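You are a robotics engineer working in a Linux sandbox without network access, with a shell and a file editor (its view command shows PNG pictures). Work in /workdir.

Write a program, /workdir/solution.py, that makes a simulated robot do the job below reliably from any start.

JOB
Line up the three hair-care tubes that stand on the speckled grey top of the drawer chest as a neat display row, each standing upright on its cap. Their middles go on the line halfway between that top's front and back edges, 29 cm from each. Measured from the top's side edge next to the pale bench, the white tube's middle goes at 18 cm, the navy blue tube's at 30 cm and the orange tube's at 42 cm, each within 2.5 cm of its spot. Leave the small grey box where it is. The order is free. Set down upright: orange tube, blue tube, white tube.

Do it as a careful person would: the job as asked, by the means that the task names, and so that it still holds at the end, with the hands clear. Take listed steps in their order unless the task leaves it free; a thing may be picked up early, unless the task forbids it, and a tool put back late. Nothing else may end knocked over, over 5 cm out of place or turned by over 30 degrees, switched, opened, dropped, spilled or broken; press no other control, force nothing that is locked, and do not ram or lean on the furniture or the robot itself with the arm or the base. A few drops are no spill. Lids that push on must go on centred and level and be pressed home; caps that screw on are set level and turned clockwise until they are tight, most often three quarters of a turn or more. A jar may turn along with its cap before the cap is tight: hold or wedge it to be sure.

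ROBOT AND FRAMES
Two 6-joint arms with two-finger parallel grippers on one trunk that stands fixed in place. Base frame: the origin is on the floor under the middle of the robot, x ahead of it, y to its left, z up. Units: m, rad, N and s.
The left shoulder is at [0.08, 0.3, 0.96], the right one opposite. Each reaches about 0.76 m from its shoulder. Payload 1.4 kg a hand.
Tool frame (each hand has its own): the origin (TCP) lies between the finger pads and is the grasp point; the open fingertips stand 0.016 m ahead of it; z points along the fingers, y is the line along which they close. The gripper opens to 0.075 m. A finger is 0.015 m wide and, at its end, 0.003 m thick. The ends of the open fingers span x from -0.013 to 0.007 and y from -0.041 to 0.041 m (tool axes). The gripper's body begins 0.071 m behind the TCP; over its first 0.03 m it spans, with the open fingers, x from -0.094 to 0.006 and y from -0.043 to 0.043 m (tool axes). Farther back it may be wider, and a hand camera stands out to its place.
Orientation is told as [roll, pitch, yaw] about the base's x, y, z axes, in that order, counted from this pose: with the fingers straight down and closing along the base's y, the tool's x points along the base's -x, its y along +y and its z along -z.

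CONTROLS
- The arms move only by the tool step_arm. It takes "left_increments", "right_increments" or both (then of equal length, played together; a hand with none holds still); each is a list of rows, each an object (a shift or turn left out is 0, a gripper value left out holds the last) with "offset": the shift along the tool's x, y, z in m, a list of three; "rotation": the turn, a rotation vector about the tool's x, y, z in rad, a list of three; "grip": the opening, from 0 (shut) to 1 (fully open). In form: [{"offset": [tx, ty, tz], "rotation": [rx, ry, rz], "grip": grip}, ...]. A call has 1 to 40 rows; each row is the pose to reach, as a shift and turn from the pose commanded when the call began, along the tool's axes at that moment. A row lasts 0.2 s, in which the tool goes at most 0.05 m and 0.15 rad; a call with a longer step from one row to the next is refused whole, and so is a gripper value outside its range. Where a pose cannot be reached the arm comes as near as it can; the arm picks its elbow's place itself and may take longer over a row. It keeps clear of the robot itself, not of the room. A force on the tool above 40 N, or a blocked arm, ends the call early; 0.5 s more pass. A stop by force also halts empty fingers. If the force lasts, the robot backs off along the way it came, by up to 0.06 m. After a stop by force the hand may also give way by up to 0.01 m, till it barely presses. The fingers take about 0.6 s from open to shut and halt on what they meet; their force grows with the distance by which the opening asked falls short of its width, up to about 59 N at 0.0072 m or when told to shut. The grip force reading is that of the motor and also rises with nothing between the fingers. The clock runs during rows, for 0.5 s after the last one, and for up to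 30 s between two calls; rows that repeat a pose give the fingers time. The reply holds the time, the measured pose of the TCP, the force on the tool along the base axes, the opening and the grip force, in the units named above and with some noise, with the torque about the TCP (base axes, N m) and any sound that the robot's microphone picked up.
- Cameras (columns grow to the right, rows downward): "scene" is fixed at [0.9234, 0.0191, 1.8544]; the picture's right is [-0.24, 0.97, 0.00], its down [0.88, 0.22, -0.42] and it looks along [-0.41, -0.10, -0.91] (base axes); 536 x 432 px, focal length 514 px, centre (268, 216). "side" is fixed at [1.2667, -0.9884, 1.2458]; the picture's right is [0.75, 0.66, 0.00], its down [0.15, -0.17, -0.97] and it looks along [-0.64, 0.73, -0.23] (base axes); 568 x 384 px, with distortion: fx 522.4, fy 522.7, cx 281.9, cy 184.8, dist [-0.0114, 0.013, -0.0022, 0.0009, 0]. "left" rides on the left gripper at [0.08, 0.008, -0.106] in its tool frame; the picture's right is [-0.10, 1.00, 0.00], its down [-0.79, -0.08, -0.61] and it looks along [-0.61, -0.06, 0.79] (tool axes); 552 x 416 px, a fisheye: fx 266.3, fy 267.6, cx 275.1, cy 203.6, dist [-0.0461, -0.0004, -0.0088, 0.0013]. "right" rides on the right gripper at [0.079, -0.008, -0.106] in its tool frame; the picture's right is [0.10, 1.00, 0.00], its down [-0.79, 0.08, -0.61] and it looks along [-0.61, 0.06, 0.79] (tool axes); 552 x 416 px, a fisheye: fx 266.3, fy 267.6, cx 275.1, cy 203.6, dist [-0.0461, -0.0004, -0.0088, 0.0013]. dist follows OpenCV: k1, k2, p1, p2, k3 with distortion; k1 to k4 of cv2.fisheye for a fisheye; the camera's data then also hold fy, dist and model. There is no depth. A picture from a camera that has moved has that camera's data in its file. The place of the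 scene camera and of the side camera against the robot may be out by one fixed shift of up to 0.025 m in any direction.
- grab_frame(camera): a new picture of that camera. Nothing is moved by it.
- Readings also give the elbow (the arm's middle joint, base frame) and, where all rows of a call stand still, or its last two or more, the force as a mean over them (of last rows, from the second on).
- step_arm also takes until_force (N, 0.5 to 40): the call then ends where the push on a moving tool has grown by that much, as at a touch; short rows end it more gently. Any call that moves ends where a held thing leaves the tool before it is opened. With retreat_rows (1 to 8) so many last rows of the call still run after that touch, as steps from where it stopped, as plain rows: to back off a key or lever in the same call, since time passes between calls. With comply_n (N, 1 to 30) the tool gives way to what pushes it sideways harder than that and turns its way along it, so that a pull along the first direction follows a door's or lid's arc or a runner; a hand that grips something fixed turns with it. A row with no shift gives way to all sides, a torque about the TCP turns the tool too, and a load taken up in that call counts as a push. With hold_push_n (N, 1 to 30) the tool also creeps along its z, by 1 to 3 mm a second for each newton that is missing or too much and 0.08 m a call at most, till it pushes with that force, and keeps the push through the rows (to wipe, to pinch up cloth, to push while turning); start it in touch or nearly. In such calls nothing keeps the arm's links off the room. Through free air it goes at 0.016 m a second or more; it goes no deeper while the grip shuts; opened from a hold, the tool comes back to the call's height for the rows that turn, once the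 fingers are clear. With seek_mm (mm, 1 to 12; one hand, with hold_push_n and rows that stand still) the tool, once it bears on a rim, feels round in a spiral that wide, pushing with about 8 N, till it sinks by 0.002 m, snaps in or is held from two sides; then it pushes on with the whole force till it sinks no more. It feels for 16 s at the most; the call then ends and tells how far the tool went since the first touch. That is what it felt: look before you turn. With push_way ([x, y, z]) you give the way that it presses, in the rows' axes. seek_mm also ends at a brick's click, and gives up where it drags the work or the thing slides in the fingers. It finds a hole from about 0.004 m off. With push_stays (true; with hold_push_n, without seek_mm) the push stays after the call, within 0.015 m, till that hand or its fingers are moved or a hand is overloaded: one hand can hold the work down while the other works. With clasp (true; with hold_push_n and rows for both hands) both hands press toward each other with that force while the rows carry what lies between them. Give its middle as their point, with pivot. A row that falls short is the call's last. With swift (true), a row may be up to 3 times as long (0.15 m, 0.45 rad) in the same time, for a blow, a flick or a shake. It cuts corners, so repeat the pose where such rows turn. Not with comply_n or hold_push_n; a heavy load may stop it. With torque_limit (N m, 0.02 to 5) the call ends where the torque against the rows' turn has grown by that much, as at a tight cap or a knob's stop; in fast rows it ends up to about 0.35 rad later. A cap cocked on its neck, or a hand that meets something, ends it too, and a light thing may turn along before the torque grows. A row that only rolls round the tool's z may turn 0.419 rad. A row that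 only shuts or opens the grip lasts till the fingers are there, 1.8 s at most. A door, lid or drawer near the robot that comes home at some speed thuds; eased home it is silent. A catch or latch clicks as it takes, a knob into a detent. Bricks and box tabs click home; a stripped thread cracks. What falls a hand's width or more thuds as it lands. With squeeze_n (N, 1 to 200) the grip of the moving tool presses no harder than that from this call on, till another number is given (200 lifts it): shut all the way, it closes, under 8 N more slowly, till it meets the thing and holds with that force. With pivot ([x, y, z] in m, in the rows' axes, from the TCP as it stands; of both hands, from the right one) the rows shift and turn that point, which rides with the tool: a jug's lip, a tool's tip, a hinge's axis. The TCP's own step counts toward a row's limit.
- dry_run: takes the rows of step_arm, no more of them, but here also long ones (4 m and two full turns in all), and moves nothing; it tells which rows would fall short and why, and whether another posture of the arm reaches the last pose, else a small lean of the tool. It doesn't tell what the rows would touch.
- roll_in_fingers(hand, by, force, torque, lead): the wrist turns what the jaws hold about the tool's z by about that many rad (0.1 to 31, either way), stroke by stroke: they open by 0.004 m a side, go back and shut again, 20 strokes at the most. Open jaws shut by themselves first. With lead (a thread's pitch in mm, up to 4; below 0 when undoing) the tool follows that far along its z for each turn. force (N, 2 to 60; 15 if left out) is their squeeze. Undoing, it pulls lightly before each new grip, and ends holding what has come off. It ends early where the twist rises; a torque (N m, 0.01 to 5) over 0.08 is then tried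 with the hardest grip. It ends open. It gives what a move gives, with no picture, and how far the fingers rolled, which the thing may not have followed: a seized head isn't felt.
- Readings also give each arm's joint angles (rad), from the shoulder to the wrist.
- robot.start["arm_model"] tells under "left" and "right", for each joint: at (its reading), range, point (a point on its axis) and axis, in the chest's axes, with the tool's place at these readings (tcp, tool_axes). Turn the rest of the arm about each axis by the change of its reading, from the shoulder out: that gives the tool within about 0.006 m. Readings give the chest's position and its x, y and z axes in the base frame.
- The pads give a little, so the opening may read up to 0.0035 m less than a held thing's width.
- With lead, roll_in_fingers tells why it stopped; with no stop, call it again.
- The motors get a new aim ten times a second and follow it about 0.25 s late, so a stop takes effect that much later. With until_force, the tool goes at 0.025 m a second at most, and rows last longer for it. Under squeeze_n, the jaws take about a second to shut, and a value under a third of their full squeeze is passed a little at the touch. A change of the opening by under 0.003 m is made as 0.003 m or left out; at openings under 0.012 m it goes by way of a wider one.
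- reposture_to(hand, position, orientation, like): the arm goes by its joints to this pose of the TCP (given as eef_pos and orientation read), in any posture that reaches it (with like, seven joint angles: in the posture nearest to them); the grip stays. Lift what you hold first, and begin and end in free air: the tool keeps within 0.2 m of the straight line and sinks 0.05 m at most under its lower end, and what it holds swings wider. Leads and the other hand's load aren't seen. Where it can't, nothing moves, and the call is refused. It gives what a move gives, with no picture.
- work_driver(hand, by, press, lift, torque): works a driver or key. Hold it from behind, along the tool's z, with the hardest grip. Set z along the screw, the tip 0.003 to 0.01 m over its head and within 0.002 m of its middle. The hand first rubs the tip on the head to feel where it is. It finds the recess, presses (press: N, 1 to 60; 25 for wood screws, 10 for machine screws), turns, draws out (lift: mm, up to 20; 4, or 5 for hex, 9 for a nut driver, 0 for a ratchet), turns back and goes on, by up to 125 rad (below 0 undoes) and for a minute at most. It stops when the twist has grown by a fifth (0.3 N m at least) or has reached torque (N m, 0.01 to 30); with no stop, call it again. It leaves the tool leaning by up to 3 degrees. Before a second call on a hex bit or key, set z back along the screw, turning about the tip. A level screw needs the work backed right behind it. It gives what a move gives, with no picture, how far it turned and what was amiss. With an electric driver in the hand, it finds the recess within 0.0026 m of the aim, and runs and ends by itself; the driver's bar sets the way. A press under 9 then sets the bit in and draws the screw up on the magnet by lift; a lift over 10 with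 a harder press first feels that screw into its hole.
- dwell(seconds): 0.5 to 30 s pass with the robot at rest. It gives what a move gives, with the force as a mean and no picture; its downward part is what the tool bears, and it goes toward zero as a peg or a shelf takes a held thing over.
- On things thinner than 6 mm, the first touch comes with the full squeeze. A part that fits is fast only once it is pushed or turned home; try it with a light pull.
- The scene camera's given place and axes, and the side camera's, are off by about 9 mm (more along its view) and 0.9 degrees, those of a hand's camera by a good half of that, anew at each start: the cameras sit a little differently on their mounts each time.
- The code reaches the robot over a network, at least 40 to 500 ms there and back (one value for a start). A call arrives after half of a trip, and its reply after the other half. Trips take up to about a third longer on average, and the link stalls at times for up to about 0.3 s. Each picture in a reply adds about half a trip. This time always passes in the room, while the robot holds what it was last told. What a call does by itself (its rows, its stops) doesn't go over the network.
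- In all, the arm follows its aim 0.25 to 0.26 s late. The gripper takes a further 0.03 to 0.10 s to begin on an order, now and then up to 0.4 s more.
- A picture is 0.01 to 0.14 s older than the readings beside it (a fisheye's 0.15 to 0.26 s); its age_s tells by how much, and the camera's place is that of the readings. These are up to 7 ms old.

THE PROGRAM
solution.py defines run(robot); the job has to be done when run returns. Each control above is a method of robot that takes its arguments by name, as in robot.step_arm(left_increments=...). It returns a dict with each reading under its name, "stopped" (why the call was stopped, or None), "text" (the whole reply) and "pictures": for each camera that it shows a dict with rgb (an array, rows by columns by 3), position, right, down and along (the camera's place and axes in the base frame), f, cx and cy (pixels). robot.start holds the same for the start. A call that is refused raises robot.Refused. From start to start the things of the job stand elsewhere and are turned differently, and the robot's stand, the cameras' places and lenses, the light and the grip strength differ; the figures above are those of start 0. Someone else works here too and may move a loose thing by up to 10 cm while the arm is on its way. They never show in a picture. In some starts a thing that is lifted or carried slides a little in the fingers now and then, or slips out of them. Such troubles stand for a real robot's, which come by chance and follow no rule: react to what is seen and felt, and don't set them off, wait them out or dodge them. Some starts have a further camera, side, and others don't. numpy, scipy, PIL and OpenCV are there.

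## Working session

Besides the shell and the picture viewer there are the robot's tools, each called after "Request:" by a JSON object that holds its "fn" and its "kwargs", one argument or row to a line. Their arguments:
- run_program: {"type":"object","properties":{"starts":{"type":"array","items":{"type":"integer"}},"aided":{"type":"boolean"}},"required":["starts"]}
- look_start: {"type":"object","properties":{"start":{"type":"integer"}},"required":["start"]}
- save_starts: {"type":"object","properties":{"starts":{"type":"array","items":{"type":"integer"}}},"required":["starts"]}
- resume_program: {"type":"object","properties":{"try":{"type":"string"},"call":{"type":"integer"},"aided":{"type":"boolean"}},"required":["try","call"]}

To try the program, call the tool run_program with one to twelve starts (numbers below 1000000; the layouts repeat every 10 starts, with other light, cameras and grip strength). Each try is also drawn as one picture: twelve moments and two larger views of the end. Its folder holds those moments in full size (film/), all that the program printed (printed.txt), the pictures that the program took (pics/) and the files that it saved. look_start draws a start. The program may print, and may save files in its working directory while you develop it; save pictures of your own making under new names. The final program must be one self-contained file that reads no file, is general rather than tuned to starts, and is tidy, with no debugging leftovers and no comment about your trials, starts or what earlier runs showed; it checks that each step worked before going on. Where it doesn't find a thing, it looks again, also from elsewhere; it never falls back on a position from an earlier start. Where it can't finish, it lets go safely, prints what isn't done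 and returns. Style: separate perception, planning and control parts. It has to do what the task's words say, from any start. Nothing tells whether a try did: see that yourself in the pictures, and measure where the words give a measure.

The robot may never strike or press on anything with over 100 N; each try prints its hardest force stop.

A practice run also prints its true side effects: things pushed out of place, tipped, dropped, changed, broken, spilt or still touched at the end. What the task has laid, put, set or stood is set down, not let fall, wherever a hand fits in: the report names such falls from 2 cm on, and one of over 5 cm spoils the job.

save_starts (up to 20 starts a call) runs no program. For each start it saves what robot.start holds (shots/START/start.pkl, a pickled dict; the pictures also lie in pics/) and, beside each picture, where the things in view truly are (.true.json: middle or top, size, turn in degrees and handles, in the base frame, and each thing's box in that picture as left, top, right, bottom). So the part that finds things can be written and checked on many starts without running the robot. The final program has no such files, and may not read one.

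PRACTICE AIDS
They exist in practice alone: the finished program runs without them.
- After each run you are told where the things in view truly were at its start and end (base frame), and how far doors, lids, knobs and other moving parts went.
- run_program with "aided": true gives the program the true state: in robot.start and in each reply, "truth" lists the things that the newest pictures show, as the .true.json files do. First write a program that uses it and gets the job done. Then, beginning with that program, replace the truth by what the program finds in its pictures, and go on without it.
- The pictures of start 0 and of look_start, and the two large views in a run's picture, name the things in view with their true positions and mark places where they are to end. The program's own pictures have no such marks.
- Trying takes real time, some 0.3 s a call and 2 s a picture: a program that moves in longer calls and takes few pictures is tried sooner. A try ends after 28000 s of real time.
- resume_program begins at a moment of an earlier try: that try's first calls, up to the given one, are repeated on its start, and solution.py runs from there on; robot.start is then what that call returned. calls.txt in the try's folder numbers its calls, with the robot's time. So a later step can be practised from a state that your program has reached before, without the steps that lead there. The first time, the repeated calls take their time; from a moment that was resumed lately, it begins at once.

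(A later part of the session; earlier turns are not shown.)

```bash
cd /workdir && ls && ls src dev runs | head -150 && wc -l src/*.py && cat src/a_head.py
```

```text
build.sh
dev
montage.py
pics
runs
shots
solution.py
src
start0
dev:
__pycache__
aid.py
cam.py
close.sh
core.py
data.py
dbgplan.py
events.py
faults.py
fing.py
grips.py
kin.py
moved.py
plotplan.py
r_close.py
src_before_rescue
stub.py
stub_faults.py
summ.py
t_absent.py
t_chain.py
t_close.py
t_first.py
t_raise.py
t_scene.py
t_scene2.py
t_side.py
t_starts.py
t_top.py
t_track.py
tops.pkl
tops2.pkl
truthlay.py
unwrap.py
v1.py
v2.py
v3.py
v4.py
v5.py

runs:
002_start9
003_start0
004_start1
005_start7
006_start0
007_start1
007_start2
007_start3
007_start4
007_start5
007_start6
007_start7
007_start8
007_start9
008_start10
008_start11
008_start12
008_start13
008_start14
008_start15
008_start16
008_start17
008_start18
008_start19
009_start20
009_start23
009_start26
010_start20
010_start21
010_start22
010_start24
010_start25
010_start27
010_start28
010_start29
011_start20
012_start21
012_start22
012_start24
012_start25
012_start27
012_start28
012_start29
013_start30
013_start31
013_start32
013_start33
013_start34
013_start35
013_start36
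013_start37
013_start38
013_start39
017_start30
018_start31
018_start32
018_start33
018_start34
018_start35
018_start36
018_start37
018_start38
018_start39
019_start33
020_start33
021_start33

src:
a_head.py
b1_camera.py
b2_top.py
b3_tube.py
b4_close.py
b5_eyes.py
c_plan.py
d_control.py
  171 src/a_head.py
   72 src/b1_camera.py
   95 src/b2_top.py
  174 src/b3_tube.py
   72 src/b4_close.py
   65 src/b5_eyes.py
  300 src/c_plan.py
  331 src/d_control.py
 1280 total
"""Line up the three hair-care tubes on the drawer chest's top.

Perception fits models of the top and of the tubes to the pictures, planning picks the order, the hand and
a clear way for each move, and control carries the moves out and checks them.
"""
from contextlib import suppress
from dataclasses import dataclass, replace

import cv2
import numpy as np
from scipy.spatial.transform import Rotation

# ----------------------------------------------------------------------------------------------------------
# The job and its things (m, rad, N)
# ----------------------------------------------------------------------------------------------------------

TOP_HEIGHT, TOP_DEPTH, TOP_WIDTH = 0.87, 0.58, 0.60
SPOT_FROM_BENCH_EDGE = {"orange tube": 0.42, "navy tube": 0.30, "white tube": 0.18}
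TOLERANCE = 0.025
SIDES = ("left", "right")
CAP_RADIUS, BAND_HEIGHT = 0.022, 0.040
GRIP_HEIGHT = 0.09          # above the cap's end, just over a tube's centre of mass
BOX_SIZE = np.array([0.066, 0.040, 0.128])

# Red, green and blue, each relative to the grey of the top.
COLOURS = {"orange": (1.42, 0.72, 0.36), "navy": (0.40, 0.45, 0.66), "white": (1.32, 1.37, 1.34),
           "bottle green": (0.30, 0.46, 0.36), "salmon": (1.12, 0.74, 0.68), "brown": (0.48, 0.35, 0.28),
           "green": (0.54, 0.88, 0.54), "cream": (1.36, 1.28, 1.11), "ivory": (1.20, 1.18, 1.17),
           "mint": (1.12, 1.26, 1.10), "blue grey": (0.92, 0.98, 1.04)}


@dataclass(frozen=True)
class Make:
    """A tube's size, and the colours of its parts."""
    length: float
    crimp: float
    cap: str
    band: str
    body: str
    label: str

    def section(self, height):
        """Half the width along the crimp and half the thickness, at heights above the cap's end."""
        part = np.clip((height - 0.022) / (self.length - 0.030), 0, 1)
        return CAP_RADIUS + part * (self.crimp / 2 - CAP_RADIUS), 0.001 + (CAP_RADIUS - 0.001) * (1 - part**2.3)

    def surface(self, height, angle):
        wide, thick = self.section(height)
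        return np.stack(np.broadcast_arrays(wide * np.cos(angle), thick * np.sin(angle), height), -1)


MAKES = {"orange tube": Make(0.19, 0.067, "bottle green", "bottle green", "orange", "cream"),
         "navy tube": Make(0.20, 0.070, "salmon", "salmon", "navy", "ivory"),
         "white tube": Make(0.17, 0.066, "brown", "green", "white", "mint")}

# ----------------------------------------------------------------------------------------------------------
# Geometry
# ----------------------------------------------------------------------------------------------------------

UP = np.array([0.0, 0.0, 1.0])
FINGERS_DOWN = np.diag([-1.0, 1.0, -1.0])


def turn(vector):
    """Rotation matrices for rotation vectors of any leading shape."""
    vector = np.asarray(vector, float)
    return Rotation.from_rotvec(vector.reshape(-1, 3)).as_matrix().reshape(vector.shape + (3,))


def turn_vector(matrix):
    return Rotation.from_matrix(matrix).as_rotvec()


def about_z(angle):
    return turn(np.asarray(angle, float)[..., None] * UP)


def direction(heading):
    heading = np.asarray(heading, float)
    return np.stack([np.cos(heading), np.sin(heading), np.zeros_like(heading)], -1)


def unit(vector):
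    return vector / np.maximum(np.linalg.norm(vector, axis=-1, keepdims=True), 1e-12)


def bearing(vector):
    return np.arctan2(vector[..., 1], vector[..., 0])


def swing(start, end):
    """The shortest turn from one unit vector to another, as a rotation vector."""
    axis = np.cross(start, end)
    return unit(axis) * np.arctan2(np.linalg.norm(axis), start @ end)


def flat_distance(a, b):
    return float(np.hypot(a[0] - b[0], a[1] - b[1]))


@dataclass(frozen=True)
class Pose:
    """A place, and axes as the columns of a matrix."""
    place: np.ndarray
    axes: np.ndarray

    def __matmul__(self, other):
        return Pose(self.place + self.axes @ other.place, self.axes @ other.axes)

    def inverse(self):
        return Pose(-self.axes.T @ self.place, self.axes.T)

    def shifted(self, shift):
        return Pose(self.place + shift, self.axes)

    def apply(self, points):
        return np.asarray(points) @ self.axes.T + self.place

    def toward(self, other, part):
        return Pose(self.place + part * (other.place - self.place),
                    turn(part * turn_vector(other.axes @ self.axes.T)) @ self.axes)

    @property
    def tilt(self):
        return float(np.arccos(np.clip(self.axes[2, 2], -1, 1)))


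def tool_pose(reply, side):
    axes = Rotation.from_euler("xyz", reply[f"{side}_orientation"]).as_matrix() @ FINGERS_DOWN
    return Pose(np.array(reply[f"{side}_eef_pos"]), axes)


def is_standing(thing):
    """A thing's pose has its origin under its foot and z along its length; a tube's x runs along its crimp."""
    return thing.tilt < 0.35


def upright(tube):
    """A tube set plumb about the place where it is gripped."""
    return Pose(tube.apply(GRIP_HEIGHT * UP) - GRIP_HEIGHT * UP, about_z(bearing(tube.axes[:, 0])))


@dataclass(frozen=True)
class Layout:
    """The top (y toward the pale bench), the things on it by name, and those of them that the last look showed."""
    top: Pose
    things: dict
    seen: frozenset = frozenset()

    def spot(self, name):
        return self.top.apply([0.0, TOP_WIDTH / 2 - SPOT_FROM_BENCH_EDGE[name], 0.0])

    def miss(self, name):
        return flat_distance(self.things[name].place, self.spot(name))

    def standing_tubes(self):
        return [name for name in MAKES if name in self.things and is_standing(self.things[name])]

    def inset(self, points):
        """How far points lie inside the top's edges."""
        local = np.abs(self.top.inverse().apply(points))
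        return np.minimum(TOP_DEPTH / 2 - local[..., 0], TOP_WIDTH / 2 - local[..., 1])

    def with_thing(self, name, pose):
        return replace(self, things={**self.things, name: pose})

    def without(self, name):
        return replace(self, things={other: pose for other, pose in self.things.items() if other != name})

    def shifted(self, shift):
        return Layout(self.top.shifted(shift), {name: pose.shifted(shift) for name, pose in self.things.items()}, self.seen)
```

```bash
cd /workdir && cat src/c_plan.py src/d_control.py
```

```text
# ----------------------------------------------------------------------------------------------------------
# Planning
# ----------------------------------------------------------------------------------------------------------

SLANT = np.radians(70)      # of the fingers from straight down: keeps the hand's body behind a tube's crimp
STAND_OFF = 0.11
FINGERS_CLEAR = 0.05        # this far behind a tube's axis, the fingertips just pass its crimp
LIFT = 0.015                # a tube is carried this low, so that it cannot fall far
TRAVEL_HEIGHT = TOP_HEIGHT + 0.305      # the hand camera then clears the tallest tube
TRAVEL_RADIUS = 0.55
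HEADINGS = np.radians(np.arange(-80, 81, 8.0))
MOVE_COST = 3.0

# The open hand as balls in the tool frame: x, y, z, radius.
HAND_BALLS = np.array(
    [(x, side * y, z, radius) for side in (-1, 1) for x, y, z, radius in (
        (-0.003, 0.038, 0.008, 0.009), (-0.008, 0.036, -0.020, 0.015), (-0.010, 0.044, -0.055, 0.019),
        (-0.055, 0.044, -0.058, 0.019), (-0.018, 0.024, -0.088, 0.026), (-0.070, 0.024, -0.088, 0.026))]
    + [(-0.044, 0, -0.125, 0.034), (-0.044, 0, -0.170, 0.038), (-0.100, 0, -0.166, 0.035),
       (0.035, 0, -0.112, 0.014), (0.082, 0, -0.112, 0.022)])
FOREARM_RADIUS = 0.036


def hand_axes(heading, slant=SLANT):
    """The tool's axes with the fingers pointing toward a heading and closing level."""
    return about_z(heading) @ turn([0.0, -slant, 0.0]) @ FINGERS_DOWN


def heading_of(tool):
    return bearing(np.cross(tool.axes[:, 1], UP))


class Arm:
    """An arm's links: a turning base, three joints that pitch in one plane, and a wrist that yaws and rolls."""

    def __init__(self, start, side):
        model = start["arm_model"][side]
        chest = Pose(np.array(start["chest position"]), np.array(start["chest axes"]).T)
        joints = [index for index, axis in enumerate(model["axis"]) if any(axis)]
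        point = chest.apply(np.array(model["point"])[joints])
        axis = np.array(model["axis"])[joints] @ chest.axes.T
        tool = chest @ Pose(np.array(model["tcp"]), np.array(model["tool_axes"]).T)
        centre = point[4] + axis[4] * ((point[5] - point[4]) @ axis[4])
        self.base = point[0] * [1, 1, 0]
        outward = unit((point[3] - self.base) * [1, 1, 0])
        chain = np.array([[(p - self.base) @ outward, p[2]] for p in (*point[1:4], centre)])
        links = np.diff(chain, axis=0)
        self.shoulder, self.lengths = chain[0], np.linalg.norm(links, axis=1)
        self.wrist = tool.inverse().apply(centre)
        ranges = np.array(model["range"])[joints]
        bends = np.diff(np.r_[0.0, np.arctan2(links[:, 0], links[:, 1] + 1e-9) % (2 * np.pi)])
        bends = (bends + np.pi) % (2 * np.pi) - np.pi
        pitch_ranges = ranges[1:4] + (bends - np.array(model["at"])[joints][1:4])[:, None]
        self.ranges = np.vstack([pitch_ranges, ranges[4:] - ranges[4:].mean(1, keepdims=True)])

    def solve(self, place, axes):
        """For tool poses: the balls that fill hand and forearm, and the slack left in reach and joints (m)."""
        centre = place + axes @ self.wrist
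        reach = (centre - self.base) * [1, 1, 0]
        outward = unit(reach)
        across = np.cross(UP, outward)
        fingers = axes[..., 2]
        last = np.arctan2((fingers * outward).sum(-1), fingers[..., 2]) % (2 * np.pi)
        upper, fore, short = self.lengths
        far = np.linalg.norm(reach, axis=-1) - short * np.sin(last) - self.shoulder[0]
        high = centre[..., 2] - short * np.cos(last) - self.shoulder[1]
        span = np.hypot(far, high)
        first = np.arctan2(far, high) - np.arccos(np.clip((upper**2 + span**2 - fore**2) / (2 * upper * span), -1, 1))
        second = np.arctan2(far - upper * np.sin(first), high - upper * np.cos(first))
        unrolled = np.cross(across, np.sin(last)[..., None] * outward + np.cos(last)[..., None] * UP)
        angles = np.stack([first, second - first, last - second, np.arcsin(np.clip((fingers * across).sum(-1), -1, 1)),
                           np.arccos(np.clip((axes[..., 0] * unrolled).sum(-1), -1, 1))], -1)
        play = np.minimum(angles - self.ranges[:, 0], self.ranges[:, 1] - angles).min(-1)
        back = fore * np.array([0.0, 0.25, 0.5])
        out = (self.shoulder[0] + far)[..., None] - back * np.sin(second)[..., None]
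        height = (self.shoulder[1] + high)[..., None] - back * np.cos(second)[..., None]
        forearm = self.base + out[..., None] * outward[..., None, :] + height[..., None] * UP
        hand = place[..., None, :] + HAND_BALLS[:, :3] @ np.swapaxes(axes, -1, -2)
        return np.concatenate([hand, forearm], -2), np.minimum(upper + fore - span, 0.35 * play)

    def overhead(self, place):
        """Where the tool travels above a place: clear of the tubes and within reach."""
        reach = (place - self.base) * [1, 1, 0]
        radius = np.linalg.norm(reach, axis=-1, keepdims=True)
        return self.base + reach * np.minimum(1.0, TRAVEL_RADIUS / radius) + TRAVEL_HEIGHT * UP

    @property
    def rest(self):
        return Pose(self.base + [0.27, 0.0, TRAVEL_HEIGHT], hand_axes(0.0))


BALL_RADII = np.r_[HAND_BALLS[:, 3], [FOREARM_RADIUS] * 3]


def posts_of(name, pose):
    """A thing as upright posts (x, y, radius, top) that enclose it."""
    if name not in MAKES:
        tops, radii = pose.apply([(x * BOX_SIZE[0], 0, BOX_SIZE[2]) for x in (-0.25, 0.25)]), [0.65 * BOX_SIZE[1]] * 2
    elif is_standing(pose):
        wing, length = MAKES[name].crimp / 2 - 0.012, MAKES[name].length
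        tops, radii = pose.apply([(x, 0, length) for x in (-wing, 0, wing)]), [0.012, CAP_RADIUS, 0.012]
    else:
        tops = pose.apply(np.linspace(0.015, MAKES[name].length - 0.015, 5)[:, None] * UP) + CAP_RADIUS * UP
        radii = np.linspace(CAP_RADIUS, MAKES[name].crimp / 2, 5) + 0.003
    return np.c_[tops[:, :2], radii, tops[:, 2]]


def clearance(centres, radii, posts):
    """The least gap between a set of balls and the posts, for each set."""
    gap = np.full(centres.shape[:-1], np.inf)
    for x, y, radius, top in posts:
        beside = np.hypot(centres[..., 0] - x, centres[..., 1] - y) - radius
        above = centres[..., 2] - top
        gap = np.minimum(gap, np.where(above > 0, np.hypot(np.maximum(beside, 0), above), beside))
    return (gap - radii).min(-1)


def strain(gap, slack):
    """The cost of passing things closely or of working at the end of the arm's range."""
    cost = 4 * np.maximum(0, 0.04 / np.maximum(gap, 0.003) - 1)**1.5 + 8 * np.maximum(0, 1 - slack / 0.035)**2
    return np.where((gap < 0.003) | (slack < 0.004), np.inf, cost)


@dataclass(frozen=True)
class Move:
    """One hand takes one standing tube along a path of (x, y, heading), low over the top."""
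    name: str
    side: str
    path: np.ndarray
    cost: float

    def waypoints(self):
        """The path beyond its start, in short stages."""
        for start, end in zip(self.path, self.path[1:]):
            count = int(np.hypot(flat_distance(start, end), 0.12 * (end[2] - start[2])) / 0.07) + 1
            yield from np.linspace(start, end, count + 1)[1:]

    def tube_at(self, point, start):
        """Where a tube stands if it is set down at a point of the path."""
        return Pose(np.r_[point[:2], TOP_HEIGHT], about_z(point[2] - self.path[0, 2]) @ start.axes)

    def outcome(self, layout):
        return layout.with_thing(self.name, self.tube_at(self.path[-1], layout.things[self.name]))


def total_cost(moves):
    return sum(move.cost for move in moves)


def outcome(layout, moves):
    for move in moves:
        layout = move.outcome(layout)
    return layout


def open_places(layout, spacing):
    """A grid of places well inside the top, from the robot's edge to just beyond the row."""
    grid = np.mgrid[-TOP_DEPTH / 2 + 0.065:0.05:spacing, -TOP_WIDTH / 2 + 0.06:TOP_WIDTH / 2 - 0.055:spacing]
    places = np.c_[grid.reshape(2, -1).T, np.zeros(grid[0].size)]
    facing = 1 if layout.top.axes[0, 0] > 0 else -1
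    return layout.top.apply(places * [facing, 1, 1])


class Planner:
    def __init__(self, arms):
        self.arms = arms

    def posts(self, layout, name, side):
        """All that a hand has to keep clear of while it handles the named tube."""
        robot = [(*self.arms[side].base[:2], 0.06, TOP_HEIGHT + 0.1)]
        robot += [(*arm.rest.place[:2] - [0.06, 0], 0.08, TOP_HEIGHT + 0.6) for other, arm in self.arms.items() if other != side]
        return np.vstack([robot, *(posts_of(*item) for item in layout.without(name).things.items())])

    def lane(self, side, foot, headings, back=STAND_OFF):
        """Balls and slack on the way between a grip, its stand-off and the travel height, per heading."""
        arm = self.arms[side]
        grip = foot + GRIP_HEIGHT * UP
        stand_off = grip - back * direction(headings)
        above = arm.overhead(stand_off)
        places = np.concatenate([np.linspace(grip, stand_off, 5), np.linspace(stand_off, above, 4)[1:]])
        return arm.solve(places, hand_axes(headings))

    def best_lanes(self, side, foot, posts):
        balls, slack = self.lane(side, foot, HEADINGS)
        askew = HEADINGS - bearing(foot - self.arms[side].base)
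        costs = strain(clearance(balls, BALL_RADII, posts).min(0), slack.min(0)) + askew**2
        order = [k for k in np.argsort(costs)[:3] if np.isfinite(costs[k])]
        return HEADINGS[order], costs[order]

    def room_behind(self, layout, name, side, tool):
        """How far a hand that lets go of the named tube best backs off before it rises."""
        backs = np.linspace(STAND_OFF, FINGERS_CLEAR, 7)
        foot, headings = np.r_[tool.place[:2], TOP_HEIGHT], np.full(len(backs), heading_of(tool))
        balls, _ = self.lane(side, foot, headings, backs[:, None])
        gaps = clearance(balls, BALL_RADII, self.posts(layout, name, side))
        return backs[np.minimum(gaps.min(0), backs - FINGERS_CLEAR).round(3).argmax()]

    def sweep(self, side, start, end):
        """The tube's foot, the arm's balls and its slack along straight legs between (x, y, heading)s."""
        way = np.linspace(start, end, 10)
        feet = way * [1, 1, 0] + (TOP_HEIGHT + LIFT / 2) * UP
        return (feet, *self.arms[side].solve(feet + GRIP_HEIGHT * UP, hand_axes(way[..., 2])))

    def legs(self, side, foot, lanes, corners, posts):
        """For each corner, the best of the lanes at a place to start or end a straight leg with, and its cost."""
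        headings, costs = lanes
        ends = np.c_[np.tile(foot[:2], (len(headings), 1)), headings][:, None]
        feet, balls, slack = self.sweep(side, ends, corners)
        gap = np.minimum(clearance(balls, BALL_RADII, posts), clearance(feet[..., None, :], 0.03, posts))
        way = corners - ends
        costs = (costs[:, None] + strain(gap.min(0), slack.min(0)) / 2
                 + 3 * np.linalg.norm(way[..., :2], axis=-1) + 0.3 * np.abs(way[..., 2]))
        return ends[costs.argmin(0), 0], costs.min(0)

    def carry(self, layout, name, side, end, grip_heading=None):
        """The cheapest move of a tube to a place with one hand, straight or round one corner; None if it has none."""
        start = layout.things[name].place
        posts = self.posts(layout, name, side)
        takes = self.best_lanes(side, start, posts) if grip_heading is None else (np.array([grip_heading]), np.zeros(1))
        leaves = self.best_lanes(side, end, posts)
        if not len(takes[0]) or not len(leaves[0]):
            return None
        best = None
        for places in (start + end)[None] / 2, open_places(layout, 0.05):
            radial = bearing(places - self.arms[side].base)
            corners = np.vstack([np.c_[places[:, :2], radial + askew] for askew in np.radians([-32, -16, 0, 16, 32])])
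            firsts, first_costs = self.legs(side, start, takes, corners, posts)
            lasts, last_costs = self.legs(side, end, leaves, corners, posts)
            costs = MOVE_COST + first_costs + last_costs
            k = int(costs.argmin())
            if costs[k] < (best.cost if best else np.inf):
                best = Move(name, side, np.array([firsts[k], corners[k], lasts[k]]), float(costs[k]))
            if best and best.cost < MOVE_COST + takes[1][0] + leaves[1][0] + 3 * flat_distance(start, end) + 0.4:
                break
        return best

    def move_to(self, layout, name, end):
        moves = [self.carry(layout, name, side, end) for side in self.arms]
        return min(filter(None, moves), key=lambda move: move.cost, default=None)

    def in_order(self, layout, names, known):
        """Straight to their spots: as many of the named tubes as can go there, in the cheapest order."""
        plans = [[]]
        for name in names:
            key = (name, frozenset(names))
            if key not in known:
                known[key] = self.move_to(layout, name, layout.spot(name))
            if known[key]:
                rest = [other for other in names if other != name]
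                plans.append([known[key]] + self.in_order(known[key].outcome(layout), rest, known))
        return min(plans, key=lambda moves: (-len(moves), total_cost(moves)))

    def swept_balls(self, moves):
        """Centres and radii of all that the hand and its tube pass through in these moves."""
        parts = [np.zeros((0, 4))]
        for move in moves:
            feet, balls, _ = self.sweep(move.side, move.path[:-1], move.path[1:])
            lanes = [self.lane(move.side, np.r_[x, y, TOP_HEIGHT], np.array([heading]))[0] for x, y, heading in move.path[::2]]
            for centres, radii in [(feet, 0.035)] + [(group, BALL_RADII) for group in (balls, *lanes)]:
                parts.append(np.c_[centres.reshape(-1, 3), np.broadcast_to(radii, centres.shape[:-1]).ravel()])
        swept = np.vstack(parts)
        return swept[:, :3], swept[:, 3]

    def with_parking(self, layout, names, parked):
        """Plans that park one tube out of the way, bring the others to their spots, and the parked one last."""
        without = layout.without(parked)
        between = self.in_order(without, [name for name in names if name != parked], {})
        centres, radii = self.swept_balls(between)
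        after = outcome(without, between)
        tube, spot = layout.things[parked], layout.spot(parked)
        options = []
        for place in open_places(layout, 0.05):
            gap = clearance(centres, radii, [(*place[:2], 0.033, TOP_HEIGHT + MAKES[parked].length)]) if between else np.inf
            lanes = [min((cost for side in self.arms
                          for cost in self.best_lanes(side, place, self.posts(state, parked, side))[1]), default=np.inf)
                     for state in (layout, after)]
            near_edge = 40 * max(0.0, 0.1 - layout.inset(place))
            extra = float(strain(gap, np.inf)) + near_edge
            detour = flat_distance(tube.place, place) + flat_distance(place, spot)
            if np.isfinite(extra + sum(lanes)) and flat_distance(tube.place, place) > 0.04:
< truncated lines 282-287 >
...a), *between, back]

    def next_move(self, layout, names):
        """The first move of the best plan for the named standing tubes, or None."""
        def rank(moves):
            return len(set(names) - {move.name for move in moves}), total_cost(moves)

        plans = [self.in_order(layout, names, {})]
        if rank(plans[0]) > (0, (len(names) + 1) * (MOVE_COST + 1)):
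            for parked in layout.standing_tubes():
                plans.extend(self.with_parking(layout, names, parked))
        moves = min(plans, key=rank)
        return moves[0] if moves else None


# ----------------------------------------------------------------------------------------------------------
# Control
# ----------------------------------------------------------------------------------------------------------

SQUEEZE = 25.0
OPEN_WIDTH, HELD_WIDTH = 0.075, (0.018, 0.069)
HEADROOM = 0.015            # kept at the stand-off until the hand's camera has shown the hand's true height
LAST_LOOK = 0.042           # short of the tube's axis: the fingertips cannot touch it yet
GOOD_MISS = 0.015
MAX_SCENE_SHIFT = 0.075
MAX_ROUNDS = 24

# Leads are a shift and a turn in the arm's upright plane: outward, to the left, up.
FREE_LEAD = np.array([0.0, 0.0, 0.008, 0.0, 0.0, 0.0])
LOAD_LEAD = np.array([0.006, 0.0, 0.024, 0.0, -0.06, 0.0])
MAX_LEAD = np.array([0.04, 0.03, 0.06, 0.15, 0.18, 0.15])
IN_PLANE = np.array([1.0, 0.0, 1.0, 0.0, 1.0, 0.0])

# How far a tube may be from its guessed pose: a shift and a turn, each ahead, to the left and up.
DOUBT_FROM_SCENE = (0.02, 0.02, 0.015, 0.05, 0.03, 0.1)
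DOUBT_NEARER = (0.007, 0.007, 0.007, 0.05, 0.03, 0.08)
DOUBT_GRIPPED = (0.005, 0.004, 0.005, 0.05, 0.03, 0.35)
DOUBT_CARRIED = (0.001, 0.001, 0.01, 0.02, 0.08, 0.1)
MAX_RIGHTING = 0.14         # of a tube that has tipped in the fingers: more would bring the camera down on the top


class Setback(Exception):
    """A step did not work out; the hand is cleared, and the job goes on from a fresh look."""


class Hand:
    """One arm's motion. Its aim leads the wanted pose by as much as the soft joints give way."""

    def __init__(self, robot, side, arm):
        self.robot, self.side, self.arm = robot, side, arm
        self.read(robot.start)
        self.aim = self.want = self.pose
        self.lead = FREE_LEAD
        self.way_out = self.pose.shifted(0.06 * UP)
        self.unloaded_lead = None

    def read(self, reply):
        self.pose, self.width = tool_pose(reply, self.side), reply[f"{self.side}_width"]

    @property
    def holds(self):
        return HELD_WIDTH[0] < self.width < HELD_WIDTH[1]

    @property
    def is_open(self):
        return self.width > OPEN_WIDTH - 0.002

    def plane(self, place):
        return about_z(bearing(place - self.arm.base))

    def error(self):
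        """What is missing to the wanted pose, as a lead."""
        plane = self.plane(self.want.place)
        return np.r_[(self.want.place - self.pose.place) @ plane, turn_vector(self.want.axes @ self.pose.axes.T) @ plane]

    def trim(self, gain):
        self.lead = np.clip(self.lead + gain * self.error(), -MAX_LEAD, MAX_LEAD)

    def play(self, aims, grips=(), **options):
        """Sends aims as the rows of one call."""
        steps = [self.aim.inverse() @ aim for aim in aims]
        rows = [{"offset": step.place.tolist(), "rotation": turn_vector(step.axes).tolist()} for step in steps]
        for row, grip in zip(rows, grips):
            row["grip"] = float(grip)
        try:
            reply = self.robot.step_arm(**{f"{self.side}_increments": rows}, **options)
        except self.robot.Refused as refusal:
            raise Setback(f"a move of the {self.side} hand was refused: {refusal}") from refusal
        self.read(reply)
        self.aim = aims[-1]
        if reply["stopped"]:
            self.give_up(f"was stopped: {reply['stopped']}")

    def give_up(self, reason):
        """The commanded pose is no longer known, so the aim starts anew from where the hand is."""
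        self.aim = self.want = self.pose
        self.lead = FREE_LEAD
        raise Setback(f"the {self.side} hand {reason}")

    def glide(self, want, step):
        """Moves to a pose on a straight line, by at most a step in each row."""
        plane = self.plane(want.place)
        first, last = self.aim, Pose(want.place + plane @ self.lead[:3], turn(plane @ self.lead[3:]) @ want.axes)
        angle = np.linalg.norm(turn_vector(last.axes @ first.axes.T))
        count = int(max(np.linalg.norm(last.place - first.place) / step, angle / min(4 * step, 0.14))) + 1
        aims = [first.toward(last, (k + 1) / count) for k in range(count)]
        for k in range(0, count, 40):
            self.play(aims[k:k + 40])
        self.want = want
        error = self.error()
        if np.linalg.norm(error[:3]) > 0.05 or np.linalg.norm(error[3:]) > 0.25:
            self.give_up("did not get where it was sent")

    def settle(self, within):
        """Trims the lead until the hand is where it is wanted."""
        for _ in range(3):
            error = self.error()
            if np.linalg.norm(error[:3]) < within and np.linalg.norm(error[3:]) < 8 * within:
                return
            self.trim(0.8)
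            self.glide(self.want, step=0.01)

    def travel(self, want):
        """Moves through free air. Ending far off there means that the aim was not the commanded pose."""
        self.lead = FREE_LEAD
        self.glide(want, step=0.035)
        if np.linalg.norm(self.error()[:3]) > 0.016:
            self.aim = self.pose
            self.glide(want, step=0.02)

    def shut(self):
        self.play([self.aim], [0.0], squeeze_n=SQUEEZE)

    def open(self):
        self.play([self.aim] * 4, np.linspace(np.clip(self.width / OPEN_WIDTH, 0, 1), 1, 4))

    def take_up_load(self):
        self.unloaded_lead, self.lead = self.lead, LOAD_LEAD

    def let_go(self):
        """Lowers what the hand has lifted onto the top, lets the top take its weight, and opens."""
        unloaded_lead, self.unloaded_lead = self.unloaded_lead, None
        if unloaded_lead is not None and self.holds:
            self.settle(0.004)
            self.glide(self.want.shifted(-(LIFT + 0.003) * UP), step=0.007)
            self.lead = unloaded_lead * IN_PLANE + self.lead * (1 - IN_PLANE)
            self.glide(self.want, step=0.007)
        if not self.is_open:
            self.open()

    def clear(self):
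        """Lets go, backs off and rises above all things."""
        self.let_go()
        if self.way_out:
            self.glide(self.way_out, step=0.016)
            self.way_out = None
        if self.want.place[2] < TRAVEL_HEIGHT - 0.02:
            self.travel(Pose(self.arm.overhead(self.want.place), hand_axes(heading_of(self.want))))

    @property
    def rests(self):
        return np.allclose(self.want.place, self.arm.rest.place) and np.allclose(self.want.axes, self.arm.rest.axes)

    def rest(self):
        if not self.rests:
            self.travel(self.arm.rest)


def grip_pose(tube, heading, back=0.0):
    """The tool's pose square to a tube's axis, this far short of gripping it."""
    lean = turn(swing(UP, tube.axes[:, 2]))
    return Pose(tube.place + lean @ (GRIP_HEIGHT * UP - back * direction(heading)), lean @ hand_axes(heading))


def backed_off(tool, back=STAND_OFF):
    return tool.shifted(HEADROOM * UP - back * direction(heading_of(tool)))


class Job:
    def __init__(self, robot):
        arms = {side: Arm(robot.start, side) for side in SIDES}
        self.hands = {side: Hand(robot, side, arm) for side, arm in arms.items()}
        self.planner, self.eyes = Planner(arms), Eyes(robot)
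        self.layout = None

    def rest_hands(self):
        for hand in self.hands.values():
            hand.rest()

    def look(self):
        """Renews the layout. What does not show is looked for with the hands at rest, then with their cameras."""
        if self.layout is None:
            self.rest_hands()
            self.layout = self.eyes.find_top()
        if self.layout is None:
            raise Setback("the top's edges do not show")
        self.layout = self.eyes.survey(self.layout)
        if not self.layout.seen >= MAKES.keys():
            self.rest_hands()
            self.layout = self.eyes.survey(self.layout)
        for hand in self.hands.values():
            if not self.layout.seen >= MAKES.keys():
                place = hand.arm.rest.place
                hand.travel(Pose(place, hand_axes(bearing(self.layout.top.place - place), slant=0.5)))
                self.layout = self.eyes.fill_in(self.layout, hand.side)
                hand.rest()

    def check_unmoved(self, held=None):
        fresh = self.eyes.survey(self.layout, held)
        for name in fresh.seen:
            known = self.layout.things.get(name)
            if known is None or flat_distance(fresh.things[name].place, known.place) > 0.02:
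                self.layout = fresh
                raise Setback(f"the {name} is not where it was")

    def sight(self, hand, name, guess, doubt):
        """Where a tube is in the terms of a hand's own readings, from that hand's camera."""
        picture, hand.pose = self.eyes.close_up(hand.side, name, self.layout.top, hand.is_open)
        match = (picture.fit_either_face if doubt is DOUBT_FROM_SCENE else picture.fit)(guess, doubt)
        if match.likeness < 0.72:
            raise Setback(f"the {name} is not in front of the {hand.side} hand")
        return match.pose

    def approach(self, hand, move):
        """Brings the open hand down behind a tube; gives the tube as sighted, and the move made true to it."""
        name, heading = move.name, move.path[0, 2]
        planned = self.layout.things[name]
        stand_off = backed_off(grip_pose(planned, heading))
        hand.travel(Pose(hand.arm.overhead(stand_off.place), stand_off.axes))
        self.check_unmoved()
        hand.glide(stand_off, step=0.025)
        self.check_unmoved()
        tube = self.sight(hand, name, planned, DOUBT_FROM_SCENE)
        shift = (upright(tube).place - planned.place) * [1, 1, 0]
        if np.linalg.norm((self.eyes.scene_shift + shift)[:2]) > MAX_SCENE_SHIFT:
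            raise Setback(f"the cameras disagree about the {name}")
        self.layout = self.eyes.register(self.layout, shift)
        move = self.planner.carry(self.layout, name, hand.side, np.r_[move.path[-1, :2], TOP_HEIGHT] + shift, heading)
        if move is None:
            raise Setback(f"the {name} has no clear way from here")
        return tube, move

    def take(self, hand, move, tube):
        """Closes in on a tube, looking and lining up anew at each stage, and grips it."""
        heading = move.path[0, 2]
        for back in LAST_LOOK, 0.0:
            hand.way_out = backed_off(grip_pose(tube, heading))
            hand.glide(grip_pose(tube, heading, back), step=0.014)
            hand.trim(0.4 * IN_PLANE)
            tube = self.sight(hand, move.name, upright(tube), DOUBT_NEARER)
            hand.glide(grip_pose(tube, heading, back), step=0.01)
            hand.settle(0.004)
        hand.shut()
        if not hand.holds:
            raise Setback(f"the fingers missed the {move.name}")
        return tube

    def seat(self, hand, name, first):
        """How a tube sits in the fingers now, given how it sat at first. Its twist does not matter."""
        seen = self.sight(hand, name, hand.pose @ first, DOUBT_CARRIED)
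        seen = hand.pose.inverse() @ seen
        tipped = np.clip(swing(first.axes[:, 2], seen.axes[:, 2]), -MAX_RIGHTING, MAX_RIGHTING)
        return Pose(seen.place, turn(tipped) @ first.axes)

    def carry(self, hand, move, tube):
        """Lifts the gripped tube and carries it low along the move's path, allowing for slides in the fingers."""
        standing = self.layout.things[move.name]
        start = self.sight(hand, move.name, upright(tube), DOUBT_GRIPPED)
        seat = first = hand.pose.inverse() @ start
        width = hand.width

        def hover(point, seat):
            change = point - move.path[0]
            tube = Pose(start.place + np.r_[change[:2], LIFT], about_z(change[2]) @ start.axes)
            self.layout = self.layout.with_thing(move.name, move.tube_at(point, standing))
            hand.glide(tube @ seat.inverse(), step=0.015)
            if not hand.holds:
                raise Setback(f"the {move.name} slipped out")

        hand.take_up_load()
        hover(move.path[0], seat)
        if hand.error()[2] > LIFT / 3:
            hand.settle(0.005)
        for point in move.waypoints():
            self.check_unmoved(held=move.name)
            if abs(hand.width - width) > 0.001:
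                seat, width = self.seat(hand, move.name, first), hand.width
            hover(point, seat)
            hand.trim(0.6 * IN_PLANE)
        hover(move.path[-1], self.seat(hand, move.name, first))

    def make(self, move):
        """Makes a move. Wherever the carrying ends, the tube is set down there and the hand is cleared."""
        hand = self.hands[move.side]
        tube, move = self.approach(hand, move)
        tube = self.take(hand, move, tube)
        try:
            self.carry(hand, move, tube)
        finally:
            room = self.planner.room_behind(self.layout, move.name, hand.side, hand.want)
            hand.way_out = backed_off(hand.want, room)
        hand.clear()

    def step(self):
        """Makes the next move, if any is left to make."""
        for hand in self.hands.values():
            hand.clear()
        self.look()
        names = [name for name in self.layout.standing_tubes() if name in self.layout.seen and self.layout.miss(name) > GOOD_MISS]
        move = self.planner.next_move(self.layout, names) if names else None
        if move is None:
            was_resting = all(hand.rests for hand in self.hands.values())
            self.rest_hands()
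            return not was_resting
        for side, hand in self.hands.items():
            if side != move.side:
                hand.rest()
        self.make(move)
        return True

    def report(self):
        for name in MAKES:
            if self.layout is None or name not in self.layout.seen:
                print(f"Not done: the {name} was not found.")
            elif name not in self.layout.standing_tubes():
                print(f"Not done: the {name} is not standing.")
            else:
                miss = self.layout.miss(name)
                print(f"{'Done' if miss < TOLERANCE else 'Not done'}: the {name} stands {1000 * miss:.0f} mm from its spot.")

    def do(self):
        for _ in range(MAX_ROUNDS):
            try:
                if not self.step():
                    break
            except Setback as setback:
                print(f"Setback: {setback}.")
        for hand in self.hands.values():
            with suppress(Setback):
                hand.clear()
        self.report()


def run(robot):
    Job(robot).do()
```

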